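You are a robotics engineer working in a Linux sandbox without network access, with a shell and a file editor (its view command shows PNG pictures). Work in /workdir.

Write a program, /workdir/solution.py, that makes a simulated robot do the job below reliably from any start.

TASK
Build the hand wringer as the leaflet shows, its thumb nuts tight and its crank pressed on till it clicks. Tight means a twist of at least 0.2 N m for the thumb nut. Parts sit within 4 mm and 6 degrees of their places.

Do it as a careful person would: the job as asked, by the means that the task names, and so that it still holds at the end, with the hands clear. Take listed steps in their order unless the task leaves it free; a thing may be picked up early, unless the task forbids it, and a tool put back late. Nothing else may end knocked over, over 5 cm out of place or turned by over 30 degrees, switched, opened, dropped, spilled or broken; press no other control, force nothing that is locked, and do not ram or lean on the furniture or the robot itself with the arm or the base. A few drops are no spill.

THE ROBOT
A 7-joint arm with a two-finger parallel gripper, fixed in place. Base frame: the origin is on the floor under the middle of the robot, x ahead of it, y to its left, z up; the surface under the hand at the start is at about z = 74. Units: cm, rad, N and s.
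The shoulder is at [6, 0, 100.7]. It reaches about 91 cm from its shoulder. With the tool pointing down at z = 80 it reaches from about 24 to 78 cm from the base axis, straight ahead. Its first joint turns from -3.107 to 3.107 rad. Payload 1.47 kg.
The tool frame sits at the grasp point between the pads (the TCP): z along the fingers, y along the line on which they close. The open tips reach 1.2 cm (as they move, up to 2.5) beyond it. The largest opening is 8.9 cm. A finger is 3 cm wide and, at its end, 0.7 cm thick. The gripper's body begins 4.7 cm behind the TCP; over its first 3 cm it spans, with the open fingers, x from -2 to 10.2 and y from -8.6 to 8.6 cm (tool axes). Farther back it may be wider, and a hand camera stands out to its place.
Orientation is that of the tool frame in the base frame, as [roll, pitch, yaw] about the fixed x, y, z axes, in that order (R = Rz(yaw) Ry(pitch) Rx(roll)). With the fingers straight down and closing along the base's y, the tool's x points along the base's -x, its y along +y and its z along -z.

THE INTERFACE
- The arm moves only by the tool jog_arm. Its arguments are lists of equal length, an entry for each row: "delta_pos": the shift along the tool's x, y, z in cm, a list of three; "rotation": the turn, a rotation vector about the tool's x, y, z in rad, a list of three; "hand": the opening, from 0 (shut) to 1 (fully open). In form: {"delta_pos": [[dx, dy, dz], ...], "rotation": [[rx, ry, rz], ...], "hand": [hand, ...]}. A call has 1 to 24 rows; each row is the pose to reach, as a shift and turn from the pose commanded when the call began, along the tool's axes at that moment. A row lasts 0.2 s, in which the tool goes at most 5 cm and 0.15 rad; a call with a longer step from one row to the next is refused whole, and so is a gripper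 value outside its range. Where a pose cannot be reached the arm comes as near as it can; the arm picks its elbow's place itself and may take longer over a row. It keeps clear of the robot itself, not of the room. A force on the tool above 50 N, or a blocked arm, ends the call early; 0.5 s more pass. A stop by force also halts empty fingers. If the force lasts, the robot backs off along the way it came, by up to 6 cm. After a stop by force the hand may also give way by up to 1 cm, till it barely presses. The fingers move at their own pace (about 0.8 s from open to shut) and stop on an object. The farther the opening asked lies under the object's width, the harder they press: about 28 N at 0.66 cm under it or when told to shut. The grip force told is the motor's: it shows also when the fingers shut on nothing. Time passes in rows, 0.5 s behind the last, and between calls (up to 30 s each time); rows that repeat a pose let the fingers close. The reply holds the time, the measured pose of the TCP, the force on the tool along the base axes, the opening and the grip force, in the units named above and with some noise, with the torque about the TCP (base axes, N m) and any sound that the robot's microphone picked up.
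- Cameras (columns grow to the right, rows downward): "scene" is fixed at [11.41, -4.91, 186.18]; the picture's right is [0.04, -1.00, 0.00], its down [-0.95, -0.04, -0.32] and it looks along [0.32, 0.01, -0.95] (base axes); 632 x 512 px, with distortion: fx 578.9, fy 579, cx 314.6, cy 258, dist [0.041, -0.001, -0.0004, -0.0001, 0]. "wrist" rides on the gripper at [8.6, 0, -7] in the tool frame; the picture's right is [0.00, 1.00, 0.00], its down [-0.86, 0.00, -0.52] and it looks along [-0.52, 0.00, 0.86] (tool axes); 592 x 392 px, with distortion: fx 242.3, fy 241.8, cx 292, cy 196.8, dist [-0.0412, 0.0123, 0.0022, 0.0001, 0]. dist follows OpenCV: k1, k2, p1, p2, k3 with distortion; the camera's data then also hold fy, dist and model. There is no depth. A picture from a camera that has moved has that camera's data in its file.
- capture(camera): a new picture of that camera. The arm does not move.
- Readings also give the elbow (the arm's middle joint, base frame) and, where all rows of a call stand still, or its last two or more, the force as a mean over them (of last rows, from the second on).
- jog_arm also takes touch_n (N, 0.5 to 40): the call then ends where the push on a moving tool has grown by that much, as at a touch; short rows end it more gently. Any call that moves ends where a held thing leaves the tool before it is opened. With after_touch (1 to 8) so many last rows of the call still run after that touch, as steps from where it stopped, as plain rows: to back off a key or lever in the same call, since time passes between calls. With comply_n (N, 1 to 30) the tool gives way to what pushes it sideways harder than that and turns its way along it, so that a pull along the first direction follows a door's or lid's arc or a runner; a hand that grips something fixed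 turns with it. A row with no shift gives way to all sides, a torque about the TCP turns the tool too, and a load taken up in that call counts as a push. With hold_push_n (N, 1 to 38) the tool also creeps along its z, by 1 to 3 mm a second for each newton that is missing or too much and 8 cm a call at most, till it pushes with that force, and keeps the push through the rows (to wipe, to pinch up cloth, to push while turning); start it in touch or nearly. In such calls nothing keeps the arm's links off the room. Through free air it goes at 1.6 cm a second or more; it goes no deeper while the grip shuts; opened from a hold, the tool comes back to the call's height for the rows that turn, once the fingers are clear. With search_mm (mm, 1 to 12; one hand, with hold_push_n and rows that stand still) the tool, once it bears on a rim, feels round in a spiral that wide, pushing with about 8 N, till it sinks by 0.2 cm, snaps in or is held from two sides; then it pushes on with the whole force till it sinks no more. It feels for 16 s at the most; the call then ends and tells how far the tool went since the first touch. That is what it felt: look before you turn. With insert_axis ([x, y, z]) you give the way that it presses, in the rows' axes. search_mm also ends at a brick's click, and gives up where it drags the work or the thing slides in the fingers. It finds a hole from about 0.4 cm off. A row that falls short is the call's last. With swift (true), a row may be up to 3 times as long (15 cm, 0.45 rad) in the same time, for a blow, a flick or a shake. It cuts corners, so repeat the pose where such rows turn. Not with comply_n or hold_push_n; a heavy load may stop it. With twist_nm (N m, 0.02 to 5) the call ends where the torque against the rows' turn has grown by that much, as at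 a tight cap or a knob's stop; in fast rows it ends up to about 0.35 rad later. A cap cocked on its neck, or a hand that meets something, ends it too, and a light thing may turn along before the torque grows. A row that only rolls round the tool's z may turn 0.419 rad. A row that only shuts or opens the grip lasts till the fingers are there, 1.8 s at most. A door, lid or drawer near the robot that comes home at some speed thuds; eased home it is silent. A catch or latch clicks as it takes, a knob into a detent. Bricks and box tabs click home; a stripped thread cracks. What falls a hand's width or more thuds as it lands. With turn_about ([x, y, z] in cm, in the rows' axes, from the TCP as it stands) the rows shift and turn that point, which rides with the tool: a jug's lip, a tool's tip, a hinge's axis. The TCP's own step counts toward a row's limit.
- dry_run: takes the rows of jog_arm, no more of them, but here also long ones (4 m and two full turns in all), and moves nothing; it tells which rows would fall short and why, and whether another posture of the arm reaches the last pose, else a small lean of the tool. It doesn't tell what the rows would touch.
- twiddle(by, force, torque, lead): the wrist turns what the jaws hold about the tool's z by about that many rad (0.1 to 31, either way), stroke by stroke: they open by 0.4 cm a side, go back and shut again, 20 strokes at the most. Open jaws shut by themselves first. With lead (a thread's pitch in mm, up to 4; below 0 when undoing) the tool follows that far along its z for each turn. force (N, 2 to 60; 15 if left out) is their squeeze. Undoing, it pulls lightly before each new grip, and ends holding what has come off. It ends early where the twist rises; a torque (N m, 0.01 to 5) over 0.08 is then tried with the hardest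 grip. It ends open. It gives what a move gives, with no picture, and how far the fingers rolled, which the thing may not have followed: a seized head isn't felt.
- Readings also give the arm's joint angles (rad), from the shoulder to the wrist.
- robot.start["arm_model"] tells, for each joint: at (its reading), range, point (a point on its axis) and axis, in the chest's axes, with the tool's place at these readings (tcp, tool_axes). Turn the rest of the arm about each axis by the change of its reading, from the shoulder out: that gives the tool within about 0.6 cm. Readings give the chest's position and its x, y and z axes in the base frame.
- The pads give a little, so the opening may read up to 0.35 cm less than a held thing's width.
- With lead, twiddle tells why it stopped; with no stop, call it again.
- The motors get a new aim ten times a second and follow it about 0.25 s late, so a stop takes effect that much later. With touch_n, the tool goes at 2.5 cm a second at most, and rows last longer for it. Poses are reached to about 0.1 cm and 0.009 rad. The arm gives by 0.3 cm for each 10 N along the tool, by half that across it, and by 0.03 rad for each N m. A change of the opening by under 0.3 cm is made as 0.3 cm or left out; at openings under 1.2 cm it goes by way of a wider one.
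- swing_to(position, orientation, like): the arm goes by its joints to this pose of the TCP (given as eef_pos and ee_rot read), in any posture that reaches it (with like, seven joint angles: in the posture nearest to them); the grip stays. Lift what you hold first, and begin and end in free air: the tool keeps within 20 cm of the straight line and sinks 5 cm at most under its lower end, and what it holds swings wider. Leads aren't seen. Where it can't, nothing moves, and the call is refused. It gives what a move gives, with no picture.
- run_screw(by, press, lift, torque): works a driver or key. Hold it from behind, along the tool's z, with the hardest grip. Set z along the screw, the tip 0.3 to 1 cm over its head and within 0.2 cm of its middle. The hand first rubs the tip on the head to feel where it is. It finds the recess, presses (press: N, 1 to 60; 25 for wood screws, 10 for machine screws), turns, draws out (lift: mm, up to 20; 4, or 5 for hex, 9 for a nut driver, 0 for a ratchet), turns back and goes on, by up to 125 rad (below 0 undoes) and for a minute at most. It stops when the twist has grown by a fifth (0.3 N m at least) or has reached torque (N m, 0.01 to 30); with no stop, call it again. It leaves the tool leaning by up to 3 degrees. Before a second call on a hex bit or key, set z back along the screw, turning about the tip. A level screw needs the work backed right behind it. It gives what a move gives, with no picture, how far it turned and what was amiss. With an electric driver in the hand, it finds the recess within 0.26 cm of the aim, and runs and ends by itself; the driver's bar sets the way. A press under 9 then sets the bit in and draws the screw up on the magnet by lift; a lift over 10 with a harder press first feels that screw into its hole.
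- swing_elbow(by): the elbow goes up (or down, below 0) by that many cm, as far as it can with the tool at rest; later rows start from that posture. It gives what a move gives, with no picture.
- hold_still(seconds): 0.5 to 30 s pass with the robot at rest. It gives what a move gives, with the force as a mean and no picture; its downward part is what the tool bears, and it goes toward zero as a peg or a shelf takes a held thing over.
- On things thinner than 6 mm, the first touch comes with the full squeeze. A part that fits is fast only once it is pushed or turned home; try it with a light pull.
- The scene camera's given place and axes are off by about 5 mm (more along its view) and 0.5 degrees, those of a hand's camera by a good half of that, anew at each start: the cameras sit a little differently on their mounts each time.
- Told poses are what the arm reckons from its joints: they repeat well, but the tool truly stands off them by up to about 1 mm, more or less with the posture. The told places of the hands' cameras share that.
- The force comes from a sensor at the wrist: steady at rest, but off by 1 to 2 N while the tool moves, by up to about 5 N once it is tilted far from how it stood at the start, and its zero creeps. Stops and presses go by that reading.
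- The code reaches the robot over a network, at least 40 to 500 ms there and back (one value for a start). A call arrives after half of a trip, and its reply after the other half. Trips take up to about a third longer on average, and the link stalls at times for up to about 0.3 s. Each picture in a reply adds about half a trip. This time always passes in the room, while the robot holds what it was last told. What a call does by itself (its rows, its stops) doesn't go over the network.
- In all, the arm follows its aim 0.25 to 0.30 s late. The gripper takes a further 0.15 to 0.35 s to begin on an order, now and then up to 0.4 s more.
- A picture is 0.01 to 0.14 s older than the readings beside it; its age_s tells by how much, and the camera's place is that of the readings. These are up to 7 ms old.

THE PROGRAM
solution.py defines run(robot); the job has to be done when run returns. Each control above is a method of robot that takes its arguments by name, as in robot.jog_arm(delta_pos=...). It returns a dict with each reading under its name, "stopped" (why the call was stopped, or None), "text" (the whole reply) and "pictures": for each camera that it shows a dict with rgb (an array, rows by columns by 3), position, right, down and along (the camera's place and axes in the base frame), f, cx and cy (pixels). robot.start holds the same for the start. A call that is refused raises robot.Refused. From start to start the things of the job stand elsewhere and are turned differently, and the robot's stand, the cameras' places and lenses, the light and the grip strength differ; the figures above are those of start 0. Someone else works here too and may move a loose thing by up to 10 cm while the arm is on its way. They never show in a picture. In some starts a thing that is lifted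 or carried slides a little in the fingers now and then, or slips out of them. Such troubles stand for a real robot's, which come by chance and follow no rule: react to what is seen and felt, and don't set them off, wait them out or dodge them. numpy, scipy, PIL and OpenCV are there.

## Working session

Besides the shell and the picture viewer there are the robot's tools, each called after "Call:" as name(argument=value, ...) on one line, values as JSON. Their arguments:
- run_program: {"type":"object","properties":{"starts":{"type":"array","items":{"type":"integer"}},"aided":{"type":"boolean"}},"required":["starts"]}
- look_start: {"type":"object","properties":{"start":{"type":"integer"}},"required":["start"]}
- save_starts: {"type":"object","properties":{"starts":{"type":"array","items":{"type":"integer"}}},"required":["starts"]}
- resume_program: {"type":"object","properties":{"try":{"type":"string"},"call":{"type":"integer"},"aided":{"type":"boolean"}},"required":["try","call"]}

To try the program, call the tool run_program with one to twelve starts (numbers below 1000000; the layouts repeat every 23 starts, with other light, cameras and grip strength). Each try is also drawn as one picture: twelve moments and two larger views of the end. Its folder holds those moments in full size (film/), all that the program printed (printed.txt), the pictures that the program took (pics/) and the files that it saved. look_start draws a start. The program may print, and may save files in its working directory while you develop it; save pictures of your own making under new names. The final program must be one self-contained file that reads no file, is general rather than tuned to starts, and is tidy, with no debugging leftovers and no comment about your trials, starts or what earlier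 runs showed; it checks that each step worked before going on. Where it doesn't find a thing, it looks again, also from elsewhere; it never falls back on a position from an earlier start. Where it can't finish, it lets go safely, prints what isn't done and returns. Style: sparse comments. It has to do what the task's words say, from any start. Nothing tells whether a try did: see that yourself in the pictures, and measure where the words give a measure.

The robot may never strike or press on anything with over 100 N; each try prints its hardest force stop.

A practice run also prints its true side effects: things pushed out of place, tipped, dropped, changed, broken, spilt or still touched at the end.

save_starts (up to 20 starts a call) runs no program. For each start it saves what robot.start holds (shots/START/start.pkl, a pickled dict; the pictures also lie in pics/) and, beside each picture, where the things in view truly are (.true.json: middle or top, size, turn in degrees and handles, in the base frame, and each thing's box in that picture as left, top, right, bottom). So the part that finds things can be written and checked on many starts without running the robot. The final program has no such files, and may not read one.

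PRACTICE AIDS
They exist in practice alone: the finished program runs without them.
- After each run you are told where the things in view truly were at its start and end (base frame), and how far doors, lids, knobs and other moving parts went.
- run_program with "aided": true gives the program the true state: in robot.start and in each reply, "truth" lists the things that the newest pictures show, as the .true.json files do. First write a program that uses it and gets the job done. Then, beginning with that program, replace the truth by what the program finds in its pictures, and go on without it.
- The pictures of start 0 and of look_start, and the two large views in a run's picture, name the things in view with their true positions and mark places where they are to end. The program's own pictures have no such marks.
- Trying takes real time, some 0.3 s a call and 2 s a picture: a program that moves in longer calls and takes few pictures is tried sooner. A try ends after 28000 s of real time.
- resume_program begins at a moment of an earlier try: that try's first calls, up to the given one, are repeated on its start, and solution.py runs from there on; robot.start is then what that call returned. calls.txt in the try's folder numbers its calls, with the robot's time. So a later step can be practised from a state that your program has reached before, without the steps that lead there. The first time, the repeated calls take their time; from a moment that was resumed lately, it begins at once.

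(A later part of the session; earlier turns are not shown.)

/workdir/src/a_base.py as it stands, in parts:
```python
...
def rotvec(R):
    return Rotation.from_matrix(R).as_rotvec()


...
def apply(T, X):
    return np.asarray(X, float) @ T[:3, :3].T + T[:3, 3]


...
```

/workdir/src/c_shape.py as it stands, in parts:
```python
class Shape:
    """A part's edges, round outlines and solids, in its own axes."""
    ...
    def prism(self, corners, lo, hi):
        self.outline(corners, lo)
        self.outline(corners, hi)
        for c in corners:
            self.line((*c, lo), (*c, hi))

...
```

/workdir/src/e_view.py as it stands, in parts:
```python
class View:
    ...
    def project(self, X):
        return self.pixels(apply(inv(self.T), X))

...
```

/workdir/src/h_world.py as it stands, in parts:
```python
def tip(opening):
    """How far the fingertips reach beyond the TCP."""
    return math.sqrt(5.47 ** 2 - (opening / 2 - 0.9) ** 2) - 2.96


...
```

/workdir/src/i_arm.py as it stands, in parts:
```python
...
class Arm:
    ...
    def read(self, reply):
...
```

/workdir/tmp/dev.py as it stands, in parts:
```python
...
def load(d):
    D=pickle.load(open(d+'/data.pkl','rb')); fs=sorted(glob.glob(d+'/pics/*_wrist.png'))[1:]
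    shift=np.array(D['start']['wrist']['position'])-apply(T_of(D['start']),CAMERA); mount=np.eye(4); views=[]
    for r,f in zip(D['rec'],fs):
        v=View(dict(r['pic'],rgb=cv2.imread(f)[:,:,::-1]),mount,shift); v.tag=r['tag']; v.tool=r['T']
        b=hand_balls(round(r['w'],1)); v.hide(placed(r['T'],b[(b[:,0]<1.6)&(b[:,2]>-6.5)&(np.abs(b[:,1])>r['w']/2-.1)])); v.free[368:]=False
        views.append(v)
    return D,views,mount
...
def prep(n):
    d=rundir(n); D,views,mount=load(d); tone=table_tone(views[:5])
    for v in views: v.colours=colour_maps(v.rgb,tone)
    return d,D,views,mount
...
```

```bash
cd /workdir && cat src/g_find.py src/h_world.py src/i_arm.py
```

```text
@functools.lru_cache(maxsize=None)
def postures(kind):
    """Each way of lying, with the span of yaws to try and its edges and face as seen from above."""
    found = []
    for rest in kind.rests:
        upright = kind.axis is not None and abs(rest[2, kind.axis]) > 0.9
        alike = upright or any(np.allclose(rest @ twin, rz(math.pi) @ rest) for twin in kind.twins)
        for R in [rest] if alike else [rest, rz(math.pi) @ rest]:
            model = Thing(kind, kind.resting(R, (0, 0), 0))
            points, tangents = kind.edges(apply(inv(model.T), 1000 * UP))
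            X, tangents = apply(model.T, points), tangents @ R.T
            top = np.isinf(model.entry(X + 0.5 * UP, np.tile(UP, (len(X), 1)), 0.03)) | (kind is LEAFLET)
            top = np.flatnonzero(top & (np.abs(tangents[:, 2]) < 0.9))
            top = top[np.linspace(0, len(top) - 1, min(len(top), 48)).astype(int)]
            lo, hi = X[top].min(0), X[top].max(0)
            face = lo + (hi - lo) * np.random.default_rng(0).random((200, 3))
            face[:, 2] = 50
            face[:, 2] -= model.entry(face, np.tile(-UP, (200, 1)), -0.1)
            found.append((R, 0.0 if upright else math.pi, X[top], np.arctan2(tangents[top, 1], tangents[top, 0]),
                          face[np.isfinite(face[:, 2])][:20]))
    return found


class Scan:
    """Pictures laid onto level planes over a patch of the table, to search by edges and colour."""

    def __init__(self, views, lo, hi, cell):
        self.views, self.lo, self.cell, self.layers = views, np.asarray(lo, float), cell, {}
        self.xy = np.dstack(np.meshgrid(np.arange(lo[0], hi[0], cell), np.arange(lo[1], hi[1], cell)))
        self.soft = [cv2.GaussianBlur(np.sqrt(v.rgb), (0, 0), 0.45 * cell * v.K[0, 0] / (v.eye[2] - TABLE))
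                     for v in views]

    def layer(self, index):
        """Edge directions (as doubled angles) and colours at one height."""
        if index not in self.layers:
            X = np.dstack([self.xy, np.full(self.xy.shape[:2], TABLE + index * 0.3)])
            edges, colours, total = 0, 0, 1e-6
            for view, soft in zip(self.views, self.soft):
                Q = apply(inv(view.T), X).astype(np.float32)
                uv = view.pixels(Q).astype(np.float32)
                weight = view.inside(uv) * (np.maximum(Q[..., 2], 0) / (Q * Q).sum(2) * 20) ** 2
                image = cv2.remap(soft, uv, None, cv2.INTER_LINEAR)
                gx, gy = (cv2.Scharr(image, cv2.CV_32F, *d, scale=1 / 16) for d in ((1, 0), (0, 1)))
                doubled = (gx * gx - gy * gy).sum(2) + 2j * (gx * gy).sum(2)
                edges = edges + weight * doubled / (np.abs(doubled) + 2.0)
                colours = colours + weight[..., None] * view.at(view.colours, uv)
                total = total + weight
            self.layers[index] = (ndimage.gaussian_filter((edges / total).astype(np.complex64), 0.7).ravel(),
                                  (colours / total[..., None]).astype(np.float16).reshape(-1, len(COLOURS)))
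        return self.layers[index]

    def gather(self, cells, X, yaw, value):
        shifts = np.rint(X @ rz(yaw).T[:, :2] / self.cell).astype(int) @ [1, self.xy.shape[1]]
        heights = np.rint((X[:, 2] - TABLE) / 0.3).astype(int)
        return sum(value(h, heights == h, cells[:, None] + shifts[heights == h]) for h in np.unique(heights)) / len(X)

    def guesses(self, kind, level, allowed, most):
        """The likeliest poses of a kind lying at `level` in the allowed cells, with their merits."""
        found = []
        paint = functools.lru_cache(maxsize=None)(lambda h: tint(self.layer(h)[1], kind))
        for R, span, X, angles, face in postures(kind):
            X, face = X + level * UP, face + level * UP
            broad = ndimage.uniform_filter(paint(round((np.median(face[:, 2]) - TABLE) / 0.3)).reshape(allowed.shape),
                                           max(3, int(0.5 * kind.radius / self.cell)))
            cells = np.flatnonzero(allowed & (broad > 0.2))
            best, best_yaw = np.zeros(len(cells)), np.zeros(len(cells))
            for yaw in np.arange(0, span + 1e-6, min(0.2, 2 * self.cell / np.linalg.norm(X[:, :2], axis=1).max())):
                colour = self.gather(cells, face, yaw, lambda h, _, at: paint(h).take(at, mode="clip").sum(1))
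                some = np.flatnonzero(colour > 0.3)
                spin = -np.exp(-2j * (angles + yaw)).astype(np.complex64)
                edge = self.gather(cells[some], X, yaw,
                                   lambda h, i, at: (self.layer(h)[0].take(at, mode="clip") @ spin[i]).real)
                merit = edge * np.sqrt(colour[some])
                better = merit > best[some]
                best[some[better]], best_yaw[some[better]] = merit[better], yaw
            spots = self.xy.reshape(-1, 2)[cells]
            for _ in range(most):
                if len(cells) and best.max() > 0.06:
                    i = best.argmax()
                    found.append((best[i], kind.resting(rz(best_yaw[i]) @ R, spots[i], level)))
                    best[np.linalg.norm(spots - spots[i], axis=1) < 0.5 * kind.radius] = 0
        return found


def tip(opening):
    """How far the fingertips reach beyond the TCP."""
    return math.sqrt(5.47 ** 2 - (opening / 2 - 0.9) ** 2) - 2.96


@functools.lru_cache(maxsize=None)
def hand_balls(opening):
    """The gripper as balls [x, y, z, radius] in the tool's axes."""
    w, t, balls = opening / 2, tip(opening), []

    def grid(xs, ys, zs, radius):
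        balls.extend((x, side * y, z, radius) for x in xs for y in ys for z in zs for side in (-1, 1))

    def link(a, b, radius):
        for f in (0.25, 0.5, 0.75, 1.0):
            grid((-0.6, 0.6), [a[0] + f * (b[0] - a[0])], [a[1] + f * (b[1] - a[1])], radius)

    grid(np.linspace(-1.5, 1.5, 7), (w, w + 0.7), [t], 0.0)
    grid(np.linspace(-1.15, 1.15, 5), [w + 0.35], t - np.linspace(0.35, 3.55, 6), 0.35)
    grid((-0.35, 0.35), [w + 0.85], t - np.linspace(1.35, 3.9, 4), 0.45)
    knuckle, bulge = (w + 1.0, t - 4.5), (min(w + 4.2, 7.8), t - 7.2)
    grid((-0.65, 0.65), [knuckle[0]], [knuckle[1]], 0.65)
    link(knuckle, (2.0, -7.4), 0.7)
    link(knuckle, bulge, 0.8)
    link(bulge, (3.5, -9.0), 0.8)
    grid((-1.2, -0.05, 1.1, 2.2), np.linspace(0.5, 4.3, 5), [-5.5], 0.8)
    grid((-0.9, 0.5, 1.9), np.linspace(0.7, 4.0, 3), [-7.0], 1.1)
    grid((-1.7, 1.7), (1.0, 3.1), (-10.0, -12.5, -15.0), 2.1)
    grid([-4.1], [0.9], (-9.4, -10.6), 1.3)
    grid([9.3], [0.6], [-7.9], 1.9)
    link((0.5, -12.0), (0.5, -22.0), 4.2)
    balls.extend((x, 0.0, z, 1.5) for x, z in ((5.0, -11.5), (7.3, -10.0)))
    return np.array(balls)


class World:
    """What stands on the table, as last seen."""

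    def __init__(self):
        self.things = []

    def of(self, kind):
        return [t for t in self.things if t.kind is kind]

    def loose(self):
        return [t for t in self.things if t.kind in PARTS and t.seat is None]

    def levels(self, kind, xy):
        """The heights at which a kind may lie, each with the cells where it may."""
        boards = [t for t in self.things if t.kind in BOARDS]
        if kind not in PARTS:
            return [(TABLE, True)]
        if len(boards) < len(BOARDS):
            return [(TABLE, True), (TABLE + BOARD, True)]
        X = np.c_[xy.reshape(-1, 2), np.zeros(xy.size // 2)]
        out = np.min([(np.abs(apply(inv(b.T), X))[:, :2] - b.kind.boxes[0][1][:2]).max(1) for b in boards], axis=0)
        out, slack = out.reshape(xy.shape[:2]), min(2.0, 0.4 * kind.radius)
        return [(TABLE, out > -slack), (TABLE + BOARD, out < slack)]

    def settle(self, thing, views, others, close):
        """Fits a guess to the pictures: level first, then free to tilt if that suits clearly better."""
        wide = (7, 5) if thing.kind.radius > 8 or close else ()
        refine(thing, views, others, firmness(1.0, 0.002, 0.1, 0.2), wide + (3, 2, 1.5))
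        if not judge(thing, views, others):
            return False
        if close and thing.kind in PARTS and thing.score > 0.15:
            free = Thing(thing.kind, thing.T)
            refine(free, views, others, firmness(1.0, 0.15, 0.5, 0.2), (7, 6, 5, 4, 3, 2, 1.5))
            if judge(free, views, others) and free.score > thing.score + 0.04:
                thing.T, thing.score, thing.evidence = free.T, free.score, free.evidence
        return True

    def detect(self, views, kinds, centre, radius, close=False):
        """Looks afresh for things of these kinds within `radius` of `centre`."""
        def within(thing):
            return np.linalg.norm((thing.middle - centre)[:2]) < radius

        old = [t for t in self.things if t.kind in kinds and t.seat is None and within(t)]
        firm = [t for t in self.things if t not in old]
        reach = radius + max(k.radius for k in kinds)
        eyes = np.array([v.eye[:2] for v in views])
        lo, hi = np.maximum(centre[:2] - reach, eyes.min(0) - 38), np.minimum(centre[:2] + reach, eyes.max(0) + 38)
        scans = functools.lru_cache(maxsize=None)(lambda cell: Scan(views, lo, hi, cell))
        trials = [Thing(t.kind, t.T) for t in old]
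        for kind in kinds:
            scan = scans(0.5 if kind.radius > 8 else 0.2 if close else 0.25)
            area = (np.linalg.norm(scan.xy - centre[:2], axis=2) < radius) & (np.linalg.norm(scan.xy, axis=2) > 20)
            guesses = [g for level, cells in self.levels(kind, scan.xy)
                       for g in scan.guesses(kind, level, area & cells, kind.count + 2)]
            guesses = [Thing(kind, T) for _, T in sorted(guesses, key=lambda g: -g[0])]
            guesses = (g for g in guesses if not any(g.clashes(t) for t in firm if t.kind not in BOARDS))
            trials += itertools.islice(guesses, 4 + (3 if close else 5) * kind.count)
        seen = [self.settle(t, views, firm + [o for o in old if not o.clashes(t)], close) for t in trials]
        self.things = firm + [t for t, ok in zip(old, seen) if not ok]
        self.trials = trials
        for thing in sorted(itertools.compress(trials, seen), key=lambda t: -t.evidence):
            room = close or len(self.of(thing.kind)) < thing.kind.count
            if room and thing.score > 0.25 and not any(thing.clashes(t) for t in self.things
                                                       if (t.kind in BOARDS) == (thing.kind in BOARDS)):
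                self.things.append(thing)

    def clearance(self, balls, skip=(), enough=5.0):
        X, radii = balls[:, :3], balls[:, 3]
        best = min(enough, (X[:, 2] - radii).min() - TABLE)
        for thing in self.things:
            if thing not in skip:
                local = apply(inv(thing.T), X)
                gap = np.maximum(np.abs(local - thing.kind.middle) - np.ptp(thing.kind.hull, axis=0) / 2, 0)
                near = np.linalg.norm(gap, axis=1) - radii < max(best, 0.01)
                if near.any():
                    best = min(best, (thing.kind.distance(local[near]) - radii[near]).min())
        return best


def placed(T, balls):
    return np.c_[apply(T, balls[:, :3]), balls[:, 3]]


def specks(points):
    return np.c_[points, np.zeros(len(points))]


def between(A, B, f):
    return pose(A[:3, 3] + f * (B[:3, 3] - A[:3, 3]), A[:3, :3] @ turn(f * rotvec(A[:3, :3].T @ B[:3, :3])))


def apart(A, B):
    return np.linalg.norm(A[:3, 3] - B[:3, 3]), np.linalg.norm(rotvec(A[:3, :3].T @ B[:3, :3]))


class Lost(Trouble):
    """The held part left the fingers."""


class Arm:
    """Moves the hand, keeping it and its load clear of what is known."""

    def __init__(self, robot, world):
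        self.robot, self.world, self.kin = robot, world, Kinematics(robot.start)
        self.load, self.grasp = None, None
        self.read(robot.start)
        self.aim = self.T
        self.opening = 0.0 if self.reply["gripper_force"] > 10 else min(OPEN, self.width)

    def read(self, reply):
        self.reply = reply
        self.T = pose(reply["eef_pos"], Rotation.from_euler("xyz", reply["ee_rot"]).as_matrix())
        self.q, self.width = np.array(reply["joint angles"]), reply["grip_width"]
        self.force = np.array(reply.get("mean force", reply["ft_force"]))
        self.stopped, self.heard = reply["stopped"] or "", str(reply.get("heard", ""))
        if self.load:
            self.load.T = self.T @ inv(self.grasp)

    def after(self, reply, goal):
        self.read(reply)
        self.aim = goal if not self.stopped and apart(goal, self.T)[0] < 0.18 else self.T
        if self.load and ("left the tool" in self.stopped or (self.opening == 0 and self.width < 0.5)):
            name, self.load = self.load.kind.name, None
            raise Lost(f"the {name} slipped out of the fingers")
        return not self.stopped

    def rows(self, poses, **options):
        """Runs through the poses; False if something stopped the tool."""
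        for i in range(0, len(poses), 24):
            steps = [inv(self.aim) @ T for T in poses[i:i + 24]]
            reply = self.robot.jog_arm(delta_pos=[D[:3, 3].tolist() for D in steps],
                                       rotation=[rotvec(D[:3, :3]).tolist() for D in steps],
                                       hand=[self.opening / OPEN] * len(steps), **options)
            if not self.after(reply, poses[i:i + 24][-1]):
                return False
        return True

    def line(self, T, step=3.0, rest=0, **options):
        far, angle = apart(self.aim, T)
        n = int(max(far / step, angle / 0.12)) + 1
        return self.rows([between(self.aim, T, (i + 1) / n) for i in range(n)] + [T] * rest, **options)

    def grip(self, opening):
        self.opening = min(OPEN, opening)
        self.rows([self.aim] * 3)

    def room(self, T, q=None, opening=None):
        """The least gap between the known things and the hand at T, with its load and forearm."""
        balls = [placed(T, hand_balls(round(self.width if opening is None else opening, 1)))]
        if self.load:
            balls.append(specks(apply(T @ inv(self.grasp), self.load.kind.skin)))
        if q is not None:
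            balls.append(self.kin.links(q))
        return self.world.clearance(np.vstack(balls), skip=[self.load])

    def clear_line(self, A, B, margin):
        far, angle = apart(A, B)
        n = int(max(far / 2, angle / 0.15)) + 1
        ends = min(self.room(A), self.room(B))
        return all(self.room(between(A, B, i / n)) >= min(margin, ends - 0.15) for i in range(1, n))

    def gate(self, T, height):
        """A pose at `height` or more over T, drawn in towards the shoulder as far as needed, and its joints."""
        inward = -unit((T[:3, 3] - self.kin.shoulder) * [1, 1, 0])
        for pull in (0, 3, 6, 10, 15):
            G = moved(T, UP * max(0.0, height - T[2, 3]) + inward * pull)
            q = self.kin.solve(G, self.q)
            if q is not None and self.clear_line(T, G, 1.0):
                return G, q
        return None, None

    def sweep(self, a, b):
        """Waypoints for going by the joints from a to b; None if that passes close to anything."""
        n = int(np.abs(b - a).max() / 0.05) + 2
        path = [a + (b - a) * f for f in np.linspace(0, 1, n)]
        poses = [self.kin.forward(q)[0] for q in path]
        if any(self.room(T, q) < 3.0 for T, q in zip(poses, path)):
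            return None
        for pieces in range(1, 6):
            marks = np.linspace(0, n - 1, pieces + 1).round().astype(int)
            if all(self.bow(poses[i:j + 1]) < 9 for i, j in zip(marks, marks[1:])):
                break
        return [(poses[i], path[i]) for i in marks[1:]]

    @staticmethod
    def bow(poses):
        X = np.array([T[:3, 3] for T in poses])
        sag = min(X[0, 2], X[-1, 2]) - X[:, 2].min()
        return max(np.linalg.norm(X - np.linspace(X[0], X[-1], len(X)), axis=1).max(), 3 * sag)

    def swing(self, T, q):
        try:
            reply = self.robot.swing_to(position=T[:3, 3].tolist(), like=q.tolist(),
                                        orientation=Rotation.from_matrix(T[:3, :3]).as_euler("xyz").tolist())
        except self.robot.Refused as why:
            raise Trouble(f"a swing was refused: {why}")
        if not self.after(reply, T):
            raise Trouble(f"a swing was stopped: {self.stopped}")

    def travel(self, T):
        """Goes to T through free air."""
        q = self.kin.solve(T, self.q)
        if q is None:
            raise Trouble("a pose is out of reach")
        if np.abs(q - self.q).max() > 0.9 or apart(self.aim, T)[0] > 25 or not self.clear_line(self.aim, T, 2.0):
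            self.cross(T)
        if apart(self.aim, T) > (0.01, 0.0) and not self.line(T):
            raise Trouble(f"the way was blocked: {self.stopped}")
        if apart(self.T, T)[0] > 0.5:
            raise Trouble("the arm fell short")

    def cross(self, T):
        for height in np.arange(min(self.aim[2, 3], T[2, 3]), TABLE + 45, 3.0):
            (A, _), (B, b) = self.gate(self.aim, height), self.gate(T, height)
            if A is None or B is None:
                continue
            stops = self.sweep(self.kin.descend(A, self.q, self.q, 0.0, True), b)
            if stops:
                if apart(self.aim, A)[0] > 0.01 and not self.line(A):
                    raise Trouble(f"the way up was blocked: {self.stopped}")
                for stop in stops[:-1] + [(B, b)]:
                    self.swing(*stop)
                return
        raise Trouble("there is no free way")
```

```bash
cd /workdir && cat exp/e6.py tmp/dev.py tmp/t6.py tmp/t1.py tmp/mont.py
```

```text
import pickle
def eye_pose(target, yaw, tilt, distance):
    R = downward(yaw, tilt - CAMERA_TILT)
    ray = flat(yaw) * math.sin(tilt - 0.1) - UP * math.cos(tilt - 0.1)
    return pose(np.asarray(target) - distance * ray - R @ CAMERA, R)

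def run(robot):
    w = World(); a = Arm(robot, w); rec = []; seen = []
    def note(tr):
        for t in tr:
            if not any(s['name'] == t['name'] and np.linalg.norm(np.subtract(s['centre'], t['centre'])) < 1 for s in seen): seen.append(t)
    def shot(tag):
        r = robot.capture(camera='wrist'); p = dict(r['pictures']['wrist']); p.pop('rgb'); note(r['truth'])
        rec.append(dict(tag=tag, pic=p, T=a.T, w=a.width))
    note(robot.start['truth'])
    c = robot.start['pictures']['scene']; e, d = np.array(c['position']), np.array(c['along'])
    mid = heading(e + d * (TABLE - e[2]) / d[2] - a.kin.shoulder)
    b = [t for t in seen if 'bed' in t['name']][0]
    w.things.append(Thing(BED, pose((*b['centre'][:2], 74), rz(math.radians(b['yaw'])))))
    angles = mid + np.radians([-50, -25, 0, 25, 50])
    if heading(a.T[:3, 3] - a.kin.shoulder) > mid: angles = angles[::-1]
    for az in angles:
        a.travel(eye_pose(a.kin.shoulder * [1, 1, 0] + flat(az) * 55 + UP * TABLE, az + math.pi, 0.0, 38)); shot('survey')
    B = w.things[0].T; az = heading(B[:3, 3] - a.kin.shoulder)
    for yaw in (-1.9, 0, 1.9):
        try: a.travel(eye_pose(B[:3, 3] + 6 * UP, az + math.pi + yaw, 0.35, 30)); shot('bed')
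        except Trouble as t: print('bed', t)
    small = [t for t in seen if any(n in t['name'] for n in ('block', 'spring', 'nut', 'crank'))]
    small.sort(key=lambda t: -t['tilt']); done = []
    todo = [np.array(t['centre']) for t in small] + [np.array(t['centre']) for t in seen if 'pan' in t['name']]
    pan = [t for t in seen if 'pan' in t['name']][0]; ty = round(wrap(math.radians(pan['yaw']), math.pi) / (math.pi / 4)) * math.pi / 4
    todo.insert(0, np.array(pan['centre']) + rz(ty) @ [13, -68, 0])
    for p in todo:
        if any(np.linalg.norm(p - x) < 9 for x in done): continue
        done.append(p); az = heading(p - a.kin.shoulder); n = 0
        for dy, tilt in ((.7, .45), (-.7, .45), (0, .3), (.9, .25), (-.9, .25), (0, 0), (0, -.3)):
            T = eye_pose(p, az + math.pi + dy, tilt, 21); q = a.kin.solve(T)
            if q is None or a.room(T, q) < 2: continue
            try: a.travel(T); shot('close %d' % len(done)); n += 1
            except Trouble as t: print('close', t)
            if n == 2: break
        if n < 2: print('only', n, p)
    st = {k: v for k, v in robot.start.items() if k != 'pictures'}
    st['wrist'] = {k: v for k, v in robot.start['pictures']['wrist'].items() if k != 'rgb'}
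    pickle.dump(dict(rec=rec, seen=seen, start=st), open('data.pkl', 'wb'))
    print(len(rec), len(seen), a.reply['time'])
import glob,json,pickle,sys,re,time,os
MODS=sorted(glob.glob('/workdir/src/*.py'))
for _m in MODS: exec(compile(open(_m).read(),_m,'exec'))
np.set_printoptions(precision=2,suppress=True,linewidth=170)
RUNS=sorted(glob.glob('/workdir/runs/01[56]_start*'),key=lambda d:int(d.split('start')[1]))
def rundir(n): return [d for d in RUNS if d.endswith('start%d'%n)][0]
def T_of(r): return pose(r['eef_pos'], Rotation.from_euler('xyz', r['ee_rot']).as_matrix())
def load(d):
    D=pickle.load(open(d+'/data.pkl','rb')); fs=sorted(glob.glob(d+'/pics/*_wrist.png'))[1:]
    shift=np.array(D['start']['wrist']['position'])-apply(T_of(D['start']),CAMERA); mount=np.eye(4); views=[]
    for r,f in zip(D['rec'],fs):
        v=View(dict(r['pic'],rgb=cv2.imread(f)[:,:,::-1]),mount,shift); v.tag=r['tag']; v.tool=r['T']
        b=hand_balls(round(r['w'],1)); v.hide(placed(r['T'],b[(b[:,0]<1.6)&(b[:,2]>-6.5)&(np.abs(b[:,1])>r['w']/2-.1)])); v.free[368:]=False
        views.append(v)
    return D,views,mount
NAMES={'wringer bed':BED,'drip pan':PAN,'pedestal block':PEDESTAL,'wooden block':WOOD,'pressure block':PRESSURE,'drive roller':DRIVE,'idle roller':IDLE,'wringer bridge':BRIDGE,'pressure spring':SPRING,'thumb nut':NUT}
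def draw(v,things,sc=2,others=None):
    im=cv2.resize(v.rgb[:,:,::-1].astype(np.uint8),None,fx=sc,fy=sc,interpolation=cv2.INTER_CUBIC)
    cs,_=cv2.findContours(cv2.resize(v.free.astype(np.uint8),None,fx=sc,fy=sc),cv2.RETR_LIST,cv2.CHAIN_APPROX_NONE); cv2.drawContours(im,cs,-1,(255,255,0),1)
    for t in things:
        p,_=t.kind.edges(apply(inv(t.T),v.eye)); X=apply(t.T,p); ok=apply(inv(v.T),X)[:,2]>2
        for o in things: ok&=o.entry(X,v.eye-X,-.06)>1
        for u in v.project(X[ok]): cv2.circle(im,tuple(int(x) for x in (u+.5)*sc-.5),1 if sc>2 else 0,(255,0,255) if t.kind.colours[0]!='red' else (255,255,0),-1)
    return im
def prep(n):
    d=rundir(n); D,views,mount=load(d); tone=table_tone(views[:5])
    for v in views: v.colours=colour_maps(v.rgb,tone)
    return d,D,views,mount
def truth_err(D,t):
    c=[(np.linalg.norm(np.array(s['centre'])-t.middle),s) for s in D['seen'] if NAMES.get(s['name']) is t.kind]
    return min(c,key=lambda x:x[0]) if c else (9,None)
def tilt(t): return math.degrees(math.acos(np.clip(t.T[2,2],-1,1)))
exec(open('/workdir/tmp/dev.py').read())
def line(D,t):
    e,s=truth_err(D,t); 
    return '%s %.2f%s%s'%(t.kind.name[:3] if t.kind not in(NUT,PAN) else t.kind.name[-3:],t.score,' e%.1f'%e if .25<e and s and (t.kind is not NUT or e<2) else '',' t%.0f/%s'%(tilt(t),s['tilt'] if e<2 else '?') if t.kind not in(DRIVE,IDLE,CRANK,LEAFLET) and (tilt(t)>2 or (e<2 and s['tilt']>2)) else '')
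for n in map(int,sys.argv[1:]):
    d,D,views,mount=prep(n); sv=views[:5]; w=World(); t0=time.time(); o=np.zeros(3)
    w.detect(sv,[BED]+SCENERY,o,92)
    calibrate(w.of(BED),views[:8],w.things,mount)
    w.detect(sv,PARTS[:4],o,92); w.detect(sv,PARTS[4:],o,92)
    w.things.sort(key=lambda t:([BED]+SCENERY+PARTS).index(t.kind))
    print(n,'%.0fs'%(time.time()-t0),len(w.things),' | '.join(line(D,t) for t in w.things),flush=True)
    pickle.dump((mount,[(t.kind.name,t.T) for t in w.things]),open(d+'/fit2.pkl','wb'))
exec(open('/workdir/tmp/dev.py').read())
for d in RUNS:
    D,views,mount=load(d); things=[]
    for t in D['seen']:
        k=NAMES.get(t['name'])
        if k is None: continue
        R=rz(math.radians(t['yaw']))
        if k in(PEDESTAL,WOOD,PRESSURE): R=R
        if k in(DRIVE,IDLE): R=R@rz(math.pi/2)
        elif t['tilt']>3: continue
        things.append(Thing(k,pose(np.array(t['centre'])-R@k.middle,R)))
    t0=time.time(); big=[t for t in things if t.kind in(BED,)]
    calibrate(big,views[:8],things,mount); m1=mount.copy(); t1=time.time()
    big=[t for t in things if t.kind in(BED,PEDESTAL,WOOD,PRESSURE,PAN,BRIDGE)]
    calibrate(big,views,things,mount)
    print(d[-9:],'%.1f'%(t1-t0),m1[:3,3],np.degrees(rotvec(m1[:3,:3])),'|',mount[:3,3],np.degrees(rotvec(mount[:3,:3])),'z',np.array([t.T[2,3] for t in big]))
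    for t in things:
        if t not in big: refine(t,views,things,firmness(.3,.02))
    pickle.dump((mount,[(t.kind.name,t.T) for t in things]),open(d+'/fit.pkl','wb'))
    if d.endswith('94'): cv2.imwrite('/workdir/tmp/a.png',np.vstack([draw(views[i],things,3)[:1000] for i in (12,22)]))
import sys,cv2,glob,numpy as np
# mont.py run out scale cols crop(x0,y0,x1,y1) idx...
run,out,sc,cols=sys.argv[1],sys.argv[2],float(sys.argv[3]),int(sys.argv[4])
x0,y0,x1,y1=map(int,sys.argv[5].split(','))
fs=sorted(glob.glob(glob.glob(f'/workdir/runs/{run}*')[0]+'/pics/*_wrist.png'))
ims=[]
for a in sys.argv[6:]:
    f=fs[int(a)]
    im=cv2.resize(cv2.imread(f)[y0:y1,x0:x1],None,fx=sc,fy=sc,interpolation=cv2.INTER_CUBIC)
    cv2.putText(im,a+':'+f.split('/')[-1][:-10],(4,18),0,.6,(0,255,255),1); ims.append(im)
while len(ims)%cols: ims.append(ims[0]*0)
cv2.imwrite('/workdir/tmp/'+out+'.png',np.vstack([np.hstack(ims[i:i+cols]) for i in range(0,len(ims),cols)]))
```

```bash
cd /workdir && cat exp/common.py exp/e1.py exp/e3.py exp/e4.py exp/e5.py; cat tmp/o1.txt tmp/o2.txt; ls runs/016_start93 runs/016_start93/pics | head -50
```

```text
import time, pickle
np.set_printoptions(precision=2, suppress=True, linewidth=150)
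def T_of(r): return pose(r['eef_pos'], Rotation.from_euler('xyz', r['ee_rot']).as_matrix())
def tip(w): return math.sqrt(5.47**2-(w/2-.9)**2)-2.96
KNOWN=('time','eef_pos','ee_rot','ft_force','moment','grip_width','gripper_force','joint angles','elbow','chest position','chest axes','stopped','text','pictures','truth',"joints allow a turn about the tool's z of")
class A:
    def __init__(s, robot):
        s.r = robot; s.last = robot.start; s.K = Kinematics(robot.start); s.cmd = T_of(s.last); s.hand = 1.0 if s.last['gripper_force']<5 else 0.
        if s.hand: s.hand=min(1,s.last['grip_width']/8.88)
    def err(s, tag, T=None):
        M = T_of(s.last); T = s.cmd if T is None else T
        print(tag, s.last['time'], M[:3,3], 'err', M[:3,3]-T[:3,3], (s.last['stopped'] or '')[:150].replace('the force on the tool changed by as much as was asked','TOUCH').split(';')[0], 'F', s.last['ft_force'], s.last['moment'], 'w', s.last['grip_width'], s.last['gripper_force'], {k:v for k,v in s.last.items() if k not in KNOWN and 'stopped' not in k} or '')
    def go(s, T, w=None, hold=0, v=3, say=None, **kw):
        if w is not None: s.hand = min(1, w/8.88)
        D = inv(s.cmd) @ T; d = D[:3,3]; r = rotvec(D[:3,:3])
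        n = int(max(np.linalg.norm(d) / v, np.linalg.norm(r) / 0.12)) + 1
        f = [(i+1)/n for i in range(n)] + [1]*hold
        s.last = s.r.jog_arm(delta_pos=[list(d*x) for x in f], rotation=[list(r*x) for x in f], hand=[s.hand]*len(f), **kw)
        s.cmd = T
        if s.last['stopped'] or 'hold_push_n' in kw or 'comply_n' in kw: s.cmd = T_of(s.last)
        if say or s.last['stopped']: s.err(say or 'go', T)
    def swing(s, T):
        q = s.K.solve(T, np.array(s.last['joint angles']))
        s.last = s.r.swing_to(position=list(T[:3,3]), orientation=list(Rotation.from_matrix(T[:3,:3]).as_euler('xyz')), like=list(q))
        s.cmd = T
        if s.last['stopped']: s.err('swing')
    def over(s, T, z=101):
        if s.cmd[2,3] < z: s.go(moved(s.cmd, [0,0,z-s.cmd[2,3]]))
        s.swing(moved(T,[0,0,z-T[2,3]]))
    def cap(s): s.r.capture(camera='wrist')
    def pick(s, G, w, say='pick'):
        s.over(G); s.go(moved(G,[0,0,6]), w=min(8.88,w+(.6 if w>5 else 1.0))); s.go(G, v=1, touch_n=6); s.go(s.cmd, w=0, hold=3, say=say); s.cap()
        s.go(moved(G,[0,0,3]), v=1.5, hold=3, say=' lifted')
    def put(s, G, w, start, say='put', z=101):
        s.over(G, z); s.go(moved(G,[0,0,start]), hold=3, say=' above'); s.cap(); s.go(moved(G,[0,0,-.3]), v=.7, touch_n=8, say=say)
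        s.go(s.cmd, w=w+1.0, hold=3, say=' open'); s.cap()
def P(x,y,z,yaw): return pose((x,y,z),rz(math.radians(yaw)))
B=P(47.538,-1.311,74.1,134.6)
def G(T, p, yaw, lean=0): return T @ pose(p, downward(math.radians(yaw), lean))
def run(robot):
    a = A(robot)
    g=lambda T: G(T,(0,0,.7+tip(5.6)),180)
    a.pick(g(P(46.836,34.841,74.9,1.4)),5.6,'pan'); a.put(g(B@P(0,0,2,0)),5.6,2)
    for y,yaw,e in ((-28.77,-2.07,1),(-41.15,2.05,-1)):
        g=lambda T: G(T,(0,0,5-1.0+tip(2.2)),90)
        a.pick(g(P(35.035,y,74.9,yaw)),2.2,'ped'); a.put(g(B@P(11.5*e,0,6.3,0)),2.2,11.5)
    g=lambda T: G(T,(0,0,-1+tip(4)),180)
    a.pick(g(P(45.436,21.152,76.9,1.42)),4,'drive'); a.put(g(B@P(0,0,7,0)),4,2)
    for y,yaw,e in ((-28.77,-2.07,1),(-41.15,2.05,-1)):
        g=lambda T: G(T,(0,0,4.05-1.0+tip(2.2)),90)
        a.pick(g(P(40.54,y,74.9,yaw)),2.2,'wood'); a.put(g(B@P(11.5*e,0,7,0)),2.2,10.8)
    g=lambda T: G(T,(0,0,-1+tip(4)),180)
    a.pick(g(P(46.914,28.159,76.9,1.42)),4,'idle'); a.put(g(B@P(0,0,11.05,0)),4,2)
    for y,yaw,e in ((-28.77,-2.07,1),(-41.15,2.05,-1)):
        g=lambda T: G(T,(0,0,2.35+tip(2.2)),90)
        a.pick(g(P(46.03,y,74.9,yaw)),2.2,'press'); a.put(g(B@P(11.5*e,0,11.05,0)),2.2,6.8)
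    rods=[(11.5,3),(11.5,-3),(-11.5,3),(-11.5,-3)]
    for c,yaw,r in zip(((30.72,-19.88,74),(52.815,-38.384,74.9),(51.22,-34.59,74.9),(52.137,-51.31,74)),(90,90,90,90),rods):
        g=lambda T,yaw: G(T,(0,0,1.2+tip(1.4)),yaw)
        a.pick(g(P(*c,0),yaw),1.4,'spring'); a.put(g(B@P(*r,12.85,0),90),1.4,4.8)
    g=lambda T: G(T,(0,0,1.0+tip(1.2)),180)
    a.pick(g(P(46.644,42.727,74.9,1.42)),1.2,'bridge'); a.put(g(B@P(0,0,15.25,0)),1.2,2.5)
    g=lambda T,yaw: G(T,(0,0,.5+tip(2.6)),yaw)
    a.pick(g(P(49.64,-19.58,74,0),90),2.6,'nut')
    T=g(B@P(11.5,3,17.0,0),90)
    a.over(T); a.go(moved(T,[0,0,.7]),hold=3,say='above'); a.cap(); a.go(moved(T,[0,0,-1.2]),v=.2,touch_n=3,say='nut on'); a.cap()
    for i in range(5):
        a.last=robot.twiddle(by=31,torque=.3,lead=1.25); a.cmd=T_of(a.last); a.err('tw'); a.cap()
        if a.last['stopped']: break
    a.hand=a.last['grip_width']/8.88
    a.go(moved(a.cmd,[0,0,8]))
def run(robot):
    a = A(robot)
    a.go(moved(a.cmd,[0,0,6]))
    g=lambda T,yaw: G(T,(0,0,1.2+tip(1.4)),yaw)
    T=g(P(52.137,-51.31,74,0),90); a.swing(moved(T,[-4,4,18])); a.go(moved(T,[0,0,6]),w=2.4); a.go(T,v=1,touch_n=6); a.go(T,w=0,hold=3,say='spring'); a.go(moved(T,[-4,4,18]))
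    a.put(g(B@P(-11.5,-3,12.85,0),90),1.4,4.8,z=97)
    g=lambda T: G(T,(0,0,1.0+tip(1.2)),180)
    a.pick(g(P(46.644,42.727,74.9,1.42)),1.2,'bridge'); a.put(g(B@P(0,0,15.25,0)),1.2,2.5)
    g=lambda T,yaw: G(T,(0,0,.5+tip(2.6)),yaw)
    a.pick(g(P(49.64,-19.58,74,0),90),2.6,'nut')
    T=g(B@P(11.5,3,17.0,0),90)
    a.over(T); a.go(moved(T,[0,0,.7]),hold=3,say='above'); a.cap(); a.go(moved(T,[0,0,-1.2]),v=.2,touch_n=3,say='nut on'); a.cap()
    for i in range(5):
        a.last=robot.twiddle(by=31,torque=.3,lead=1.25); a.cmd=T_of(a.last); a.err('tw'); a.cap(); print(a.last['stopped'])
        if a.last['stopped']: break
    a.hand=a.last['grip_width']/8.88
    a.go(moved(a.cmd,[0,0,8]))
def run(robot):
    a = A(robot)
    C = pose((59.805,-31.965,76.0), np.array([[0.005,-1,0],[0,0,1],[-1,-.005,0]]).T)
    R = downward(math.pi/2+.005, math.radians(12))
    tipc = apply(C,[1.8,-.67,-2.17])
    Gp = pose(tipc - R[:,2]*tip(6.5), R)
    H = inv(C) @ Gp
    a.swing(pose((52,-28,100),R)); a.go(moved(Gp,[0,0,10])); a.go(moved(Gp,[0,0,5]),w=7.3); a.go(Gp,v=1,touch_n=5,say='down'); a.go(a.cmd,w=0,hold=3,say='grip'); a.cap(); a.go(moved(Gp,[0,0,3]),hold=3,say='lift'); a.cap()
    at = lambda x: B @ pose((x,0,7.0), np.array([[1,0,0],[0,0,1],[0,-1,0]]).T) @ H
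    a.go(pose((52,-28,100),R)); a.over(at(17.5),100); a.go(at(17.5),hold=3,say='front'); a.cap()
    for x in np.arange(16.6,14.3,-.2):
        a.go(at(x),hold=3,say='x=%.1f'%x)
        if 'heard' in a.last: break
    a.cap()
    a.go(at(15.1),hold=2,say='relax')
    a.go(a.cmd,w=8,hold=3,say='open'); a.cap()
    a.go(moved(a.cmd,[0,0,6]),say='up'); a.last=robot.hold_still(seconds=3); a.cap()
def run(robot):
    a = A(robot)
    g=lambda T,yaw: G(T,(0,0,.5+tip(2.6)),yaw)
    a.pick(g(P(56.8,-31.8,74.9,0),0),2.6,'nut')
    a.put(g(P(40,-21,74,0),0),2.6,2)
    a.go(moved(a.cmd,[0,0,15]))
    C = pose((59.805,-31.965,76.0), np.array([[0.005,-1,0],[0,0,1],[-1,-.005,0]]).T)
    R = downward(math.pi/2+.005, math.radians(12))
    tipc = apply(C,[1.8,-.67,-2.17])
    Gp = pose(tipc - R[:,2]*tip(6.7), R)
    H = inv(C) @ Gp
    a.swing(pose((52,-28,100),R)); a.go(moved(Gp,[0,0,10])); a.go(moved(Gp,[0,0,5]),w=7.5); a.go(Gp,v=1,touch_n=5,say='down'); a.go(a.cmd,w=0,hold=3,say='grip'); a.cap(); a.go(moved(Gp,[0,0,3]),hold=3,say='lift'); a.cap()
    at = lambda x: B @ pose((x,0,7.0), np.array([[1,0,0],[0,0,1],[0,-1,0]]).T) @ H
    a.go(pose((52,-28,100),R)); a.over(at(17.5),100); a.go(at(17.5),hold=3,say='front'); a.cap()
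    for x in np.arange(16.6,14.3,-.2):
        a.go(at(x),hold=3,say='x=%.1f'%x)
        if 'heard' in a.last: break
    a.cap()
    a.go(at(15.1),hold=2,say='relax')
    a.go(a.cmd,w=8,hold=3,say='open'); a.cap()
    a.go(moved(a.cmd,[0,0,6]),say='up'); a.last=robot.hold_still(seconds=3); a.cap()
92 16s 22 lea 0.72 | rol 0.38 | par 0.36 | bri 0.37 e0.5 | dri 0.29 e3.2 | idl 0.30 e0.4 | pan 0.50 e0.8 | ped 0.32 e0.3 | ped 0.25 e3.3 t90/? | woo 0.47 e0.4 | woo 0.37 e0.4 | pre 0.34 | pre 0.33 e0.3 | cra 0.33 | nut 0.40 t180/? | nut 0.42 t180/? | nut 0.35 t180/0 | nut 0.38 t180/? | spr 0.34 | spr 0.30 e0.6 | spr 0.28 e47.1 t90/? | spr 0.25 e48.8 t90/?
93 16s 23 bed 0.51 | lea 0.54 | rol 0.53 | par 0.48 | bri 0.66 | dri 0.63 | idl 0.33 e0.3 | pan 0.61 | ped 0.66 | ped 0.59 | woo 0.66 | woo 0.69 | pre 0.70 | pre 0.40 e0.5 t0/7 | cra 0.50 | nut 0.69 | nut 0.67 | nut 0.72 | nut 0.68 | spr 0.50 | spr 0.46 | spr 0.64 | spr 0.61
94 16s 23 bed 0.32 | lea 0.46 | rol 0.42 | par 0.37 | bri 0.68 | dri 0.63 | idl 0.37 e0.3 | pan 0.56 | ped 0.71 | ped 0.63 | woo 0.64 | woo 0.67 t90/90 | pre 0.59 | pre 0.63 | cra 0.46 | nut 0.63 | nut 0.64 | nut 0.66 | nut 0.60 | spr 0.48 e0.3 t90/90 | spr 0.51 | spr 0.52 | spr 0.47
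95 15s 23 bed 0.38 e0.5 | lea 0.56 | rol 0.40 | par 0.46 | bri 0.66 e0.7 | dri 0.60 e0.6 | idl 0.36 e0.7 | pan 0.56 e0.7 | ped 0.73 e0.4 | ped 0.64 e0.5 | woo 0.73 e0.5 | woo 0.60 e0.5 | pre 0.70 e0.6 | pre 0.50 e0.5 | cra 0.32 | nut 0.60 | nut 0.69 | nut 0.71 | nut 0.27 e0.9 t90/14 | spr 0.51 e0.5 | spr 0.59 e0.4 | spr 0.43 e0.6 | spr 0.50 e0.7
96 16s 23 bed 0.58 | lea 0.75 | rol 0.51 | par 0.44 | bri 0.79 | dri 0.52 e0.4 | idl 0.51 e0.3 | pan 0.58 | ped 0.65 | ped 0.70 | woo 0.77 | woo 0.41 e0.3 | pre 0.71 | pre 0.45 e0.4 t0/7 | cra 0.51 | nut 0.73 | nut 0.73 | nut 0.73 | nut 0.65 | spr 0.51 | spr 0.71 | spr 0.62 | spr 0.58
97 15s 23 bed 0.54 | lea 0.53 | rol 0.50 | par 0.36 | bri 0.77 | dri 0.59 e0.3 | idl 0.50 | pan 0.58 | ped 0.69 | ped 0.69 | woo 0.74 | woo 0.38 e0.5 t0/10 | pre 0.70 | pre 0.71 | cra 0.57 | nut 0.75 | nut 0.70 | nut 0.74 | nut 0.70 | spr 0.52 | spr 0.58 | spr 0.55 | spr 0.50
99 14s 22 bed 0.55 | lea 0.51 | rol 0.55 | par 0.45 | bri 0.52 e0.3 | dri 0.46 e0.4 | pan 0.51 | ped 0.53 | ped 0.57 | woo 0.49 | woo 0.52 | pre 0.55 | pre 0.32 e0.4 t0/7 | cra 0.46 | nut 0.52 | nut 0.61 | nut 0.58 | nut 0.27 | spr 0.43 | spr 0.51 | spr 0.36 | spr 0.37
100 17s 23 bed 0.54 | lea 0.81 | rol 0.47 | par 0.48 | bri 0.75 | dri 0.58 e3.6 | idl 0.53 | pan 0.66 | ped 0.72 | ped 0.60 | woo 0.76 | woo 0.71 | pre 0.68 | pre 0.68 | cra 0.27 | nut 0.74 | nut 0.70 | nut 0.37 t180/? | nut 0.26 t90/? | spr 0.58 t90/90 | spr 0.62 | spr 0.49 e0.4 | spr 0.45 e0.3
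101 16s 23 bed 0.42 | lea 0.69 | rol 0.54 | par 0.48 | bri 0.69 | dri 0.63 | idl 0.41 | pan 0.59 | ped 0.59 | ped 0.27 e0.4 | woo 0.60 | woo 0.44 e0.4 t0/7 | pre 0.53 | pre 0.45 | cra 0.26 | nut 0.57 | nut 0.62 | nut 0.58 | nut 0.67 | spr 0.44 | spr 0.43 | spr 0.47 e0.3 | spr 0.52 e0.3
103 16s 23 bed 0.54 | lea 0.78 | rol 0.54 | par 0.39 | bri 0.71 | dri 0.63 | idl 0.30 e0.4 | pan 0.62 | ped 0.64 | ped 0.65 | woo 0.67 | woo 0.69 | pre 0.60 | pre 0.62 | cra 0.28 | nut 0.65 | nut 0.63 | nut 0.73 | nut 0.65 | spr 0.55 | spr 0.49 | spr 0.48 | spr 0.50 e0.3
104 15s 21 bed 0.44 e0.3 | lea 0.41 | rol 0.45 | par 0.41 | bri 0.36 e0.4 | dri 0.57 e0.3 | idl 0.42 e0.4 | pan 0.52 e0.3 | ped 0.66 | woo 0.79 | pre 0.55 | pre 0.67 | cra 0.45 | nut 0.65 | nut 0.70 | nut 0.65 | nut 0.51 | spr 0.51 | spr 0.40 | spr 0.47 | spr 0.25 e9.2 t90/?
107 15s 23 bed 0.42 e0.6 | lea 0.47 | rol 0.34 | par 0.30 | bri 0.51 e0.8 | dri 0.54 e0.6 | idl 0.31 e0.4 | pan 0.54 e0.6 | ped 0.44 e0.6 | ped 0.50 e0.5 | woo 0.62 e0.6 | woo 0.40 e0.5 | pre 0.56 e0.6 | pre 0.55 e0.7 | cra 0.41 | nut 0.55 | nut 0.48 e0.6 | nut 0.55 | nut 0.54 | spr 0.37 e0.6 | spr 0.42 e0.7 | spr 0.43 e0.7 | spr 0.31 e0.6
109 15s 23 bed 0.47 | lea 0.54 | rol 0.35 | par 0.29 | bri 0.64 | dri 0.53 e0.3 | idl 0.33 | pan 0.52 | ped 0.56 | ped 0.54 | woo 0.66 | woo 0.63 | pre 0.58 | pre 0.63 | cra 0.47 | nut 0.55 | nut 0.69 | nut 0.62 | nut 0.60 | spr 0.38 | spr 0.51 t90/90 | spr 0.43 | spr 0.36 e0.5
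113 14s 22 bed 0.56 | lea 0.52 | rol 0.52 | par 0.52 | bri 0.70 | dri 0.56 e0.3 | idl 0.44 | pan 0.60 | ped 0.72 | ped 0.61 | woo 0.67 | woo 0.67 | pre 0.65 | pre 0.69 | cra 0.54 | nut 0.62 | nut 0.73 | nut 0.70 | spr 0.58 | spr 0.57 | spr 0.54 | spr 0.40
runs/016_start93:
calls.txt
data.pkl
film
film.png
fit.pkl
fit2.pkl
pics
printed.txt
solution.py

runs/016_start93/pics:
000_scene.json
000_scene.png
000_wrist.json
000_wrist.png
002_wrist.json
002_wrist.png
005_wrist.json
005_wrist.png
007_wrist.json
007_wrist.png
010_wrist.json
010_wrist.png
012_wrist.json
012_wrist.png
015_wrist.json
015_wrist.png
017_wrist.json
017_wrist.png
020_wrist.json
020_wrist.png
022_wrist.json
022_wrist.png
025_wrist.json
025_wrist.png
027_wrist.json
027_wrist.png
030_wrist.json
030_wrist.png
032_wrist.json
032_wrist.png
035_wrist.json
035_wrist.png
037_wrist.json
037_wrist.png
040_wrist.json
040_wrist.png
042_wrist.json
042_wrist.png
```

View /workdir/start0/pics/000_scene.png

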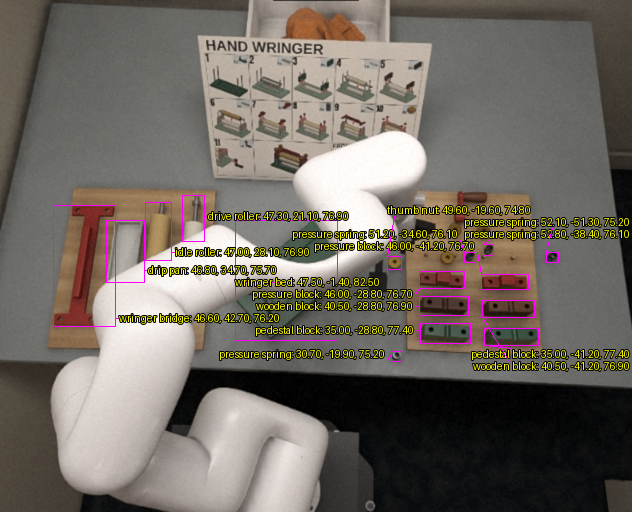

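View /workdir/tmp/a.png

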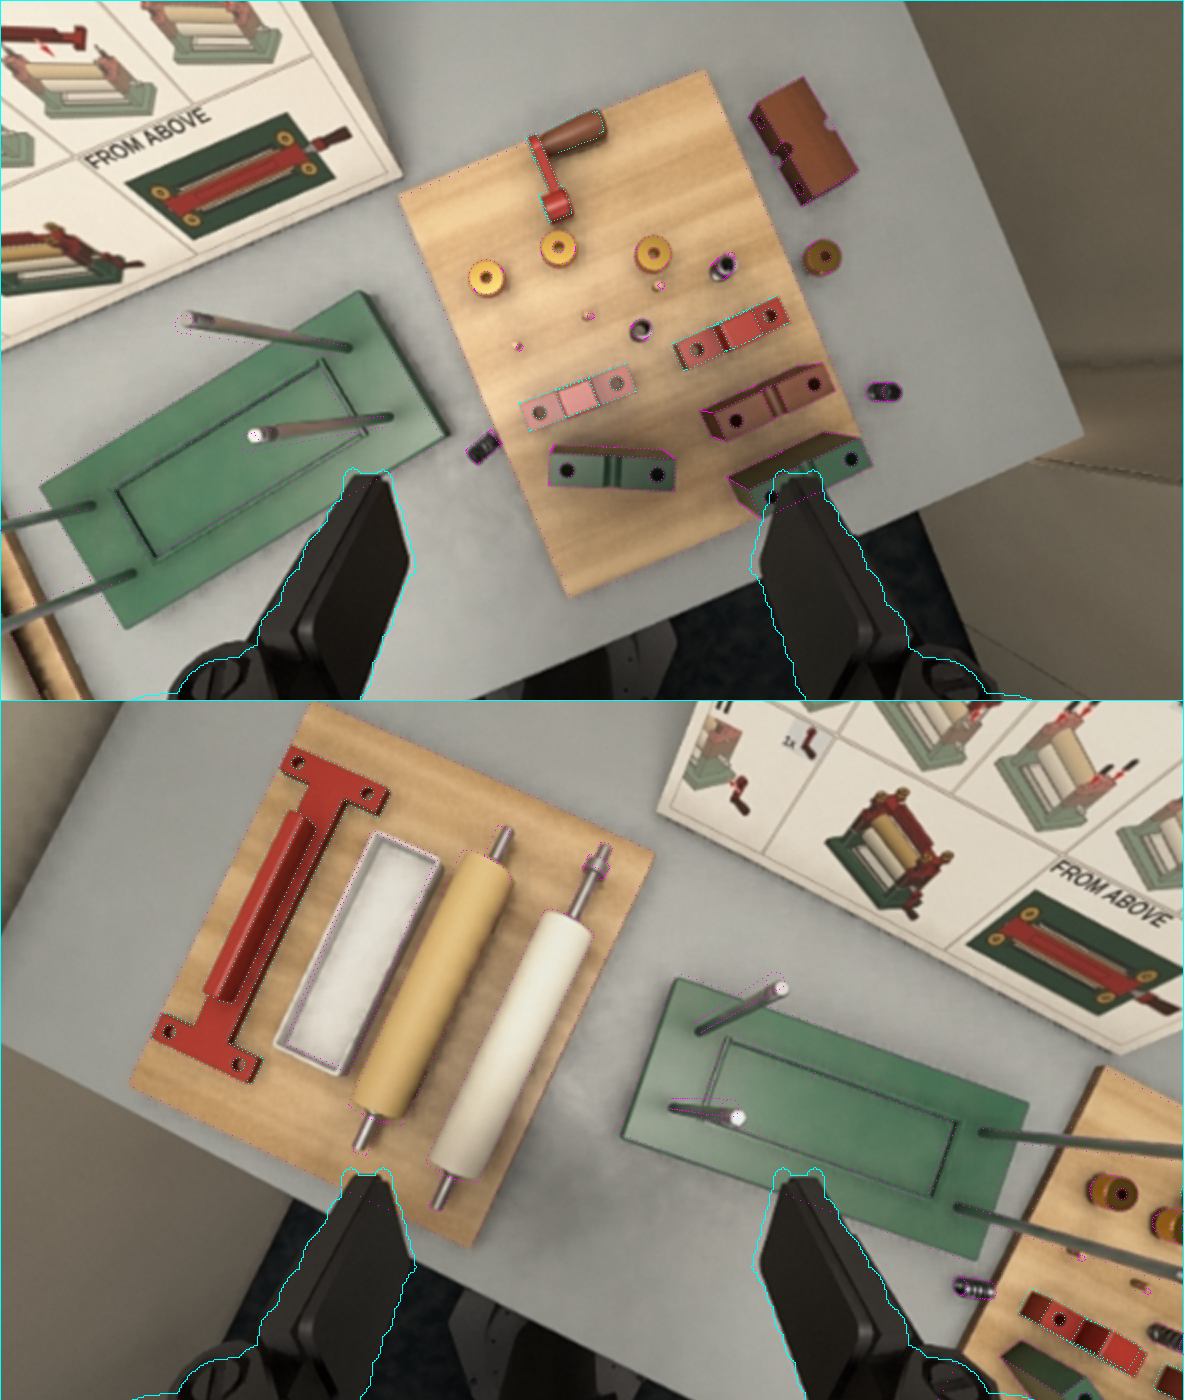

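```bash
cd /workdir && cat > tmp/t7.py <<'E'
exec(open('/workdir/tmp/dev.py').read())
ims=[]
for n in (93,95,107,92):
    d,D,views,mount=prep(n); m,th=pickle.load(open(d+'/fit.pkl','rb')); mount[:]=m
    print(n,m[:3,3],np.degrees(rotvec(m[:3,:3])),[r['w'] for r in D['rec'][:5]])
    v=views[2]; sc=4
    im=cv2.resize((np.sqrt(v.rgb[:,:,::-1]/255)*255).astype(np.uint8),None,fx=sc,fy=sc,interpolation=cv2.INTER_CUBIC)
    t=tip(8.88)
    for s in(-1,1):
        k=Shape(.3); k.prism([(-1.5,s*4.44),(1.5,s*4.44),(1.5,s*5.19),(-1.5,s*5.19)],t-3.5,t)
        for u in v.project(apply(v.tool,k.points)): cv2.circle(im,tuple(int(x) for x in (u+.5)*sc-.5),1,(255,0,255),-1)
    ims.append(im[220*sc:392*sc,90*sc:500*sc])
cv2.imwrite('/workdir/tmp/a.png',np.vstack(ims[:3]))
E
python3 tmp/t7.py
```

```text
93 [ 0.19 -0.11  0.13] [-0.2   0.09 -0.09] [8.87, 8.87, 8.87, 8.87, 8.87]
95 [-0.19  0.25 -0.38] [-0.21 -0.23 -0.04] [8.88, 8.88, 8.88, 8.88, 8.88]
107 [-0.25 -0.07 -0.07] [-0.53 -0.    0.06] [8.88, 8.88, 8.88, 8.88, 8.88]
92 [ 0.1   0.1  -0.66] [-0.   -0.11 -0.  ] [8.89, 8.89, 8.89, 8.89, 8.89]
```

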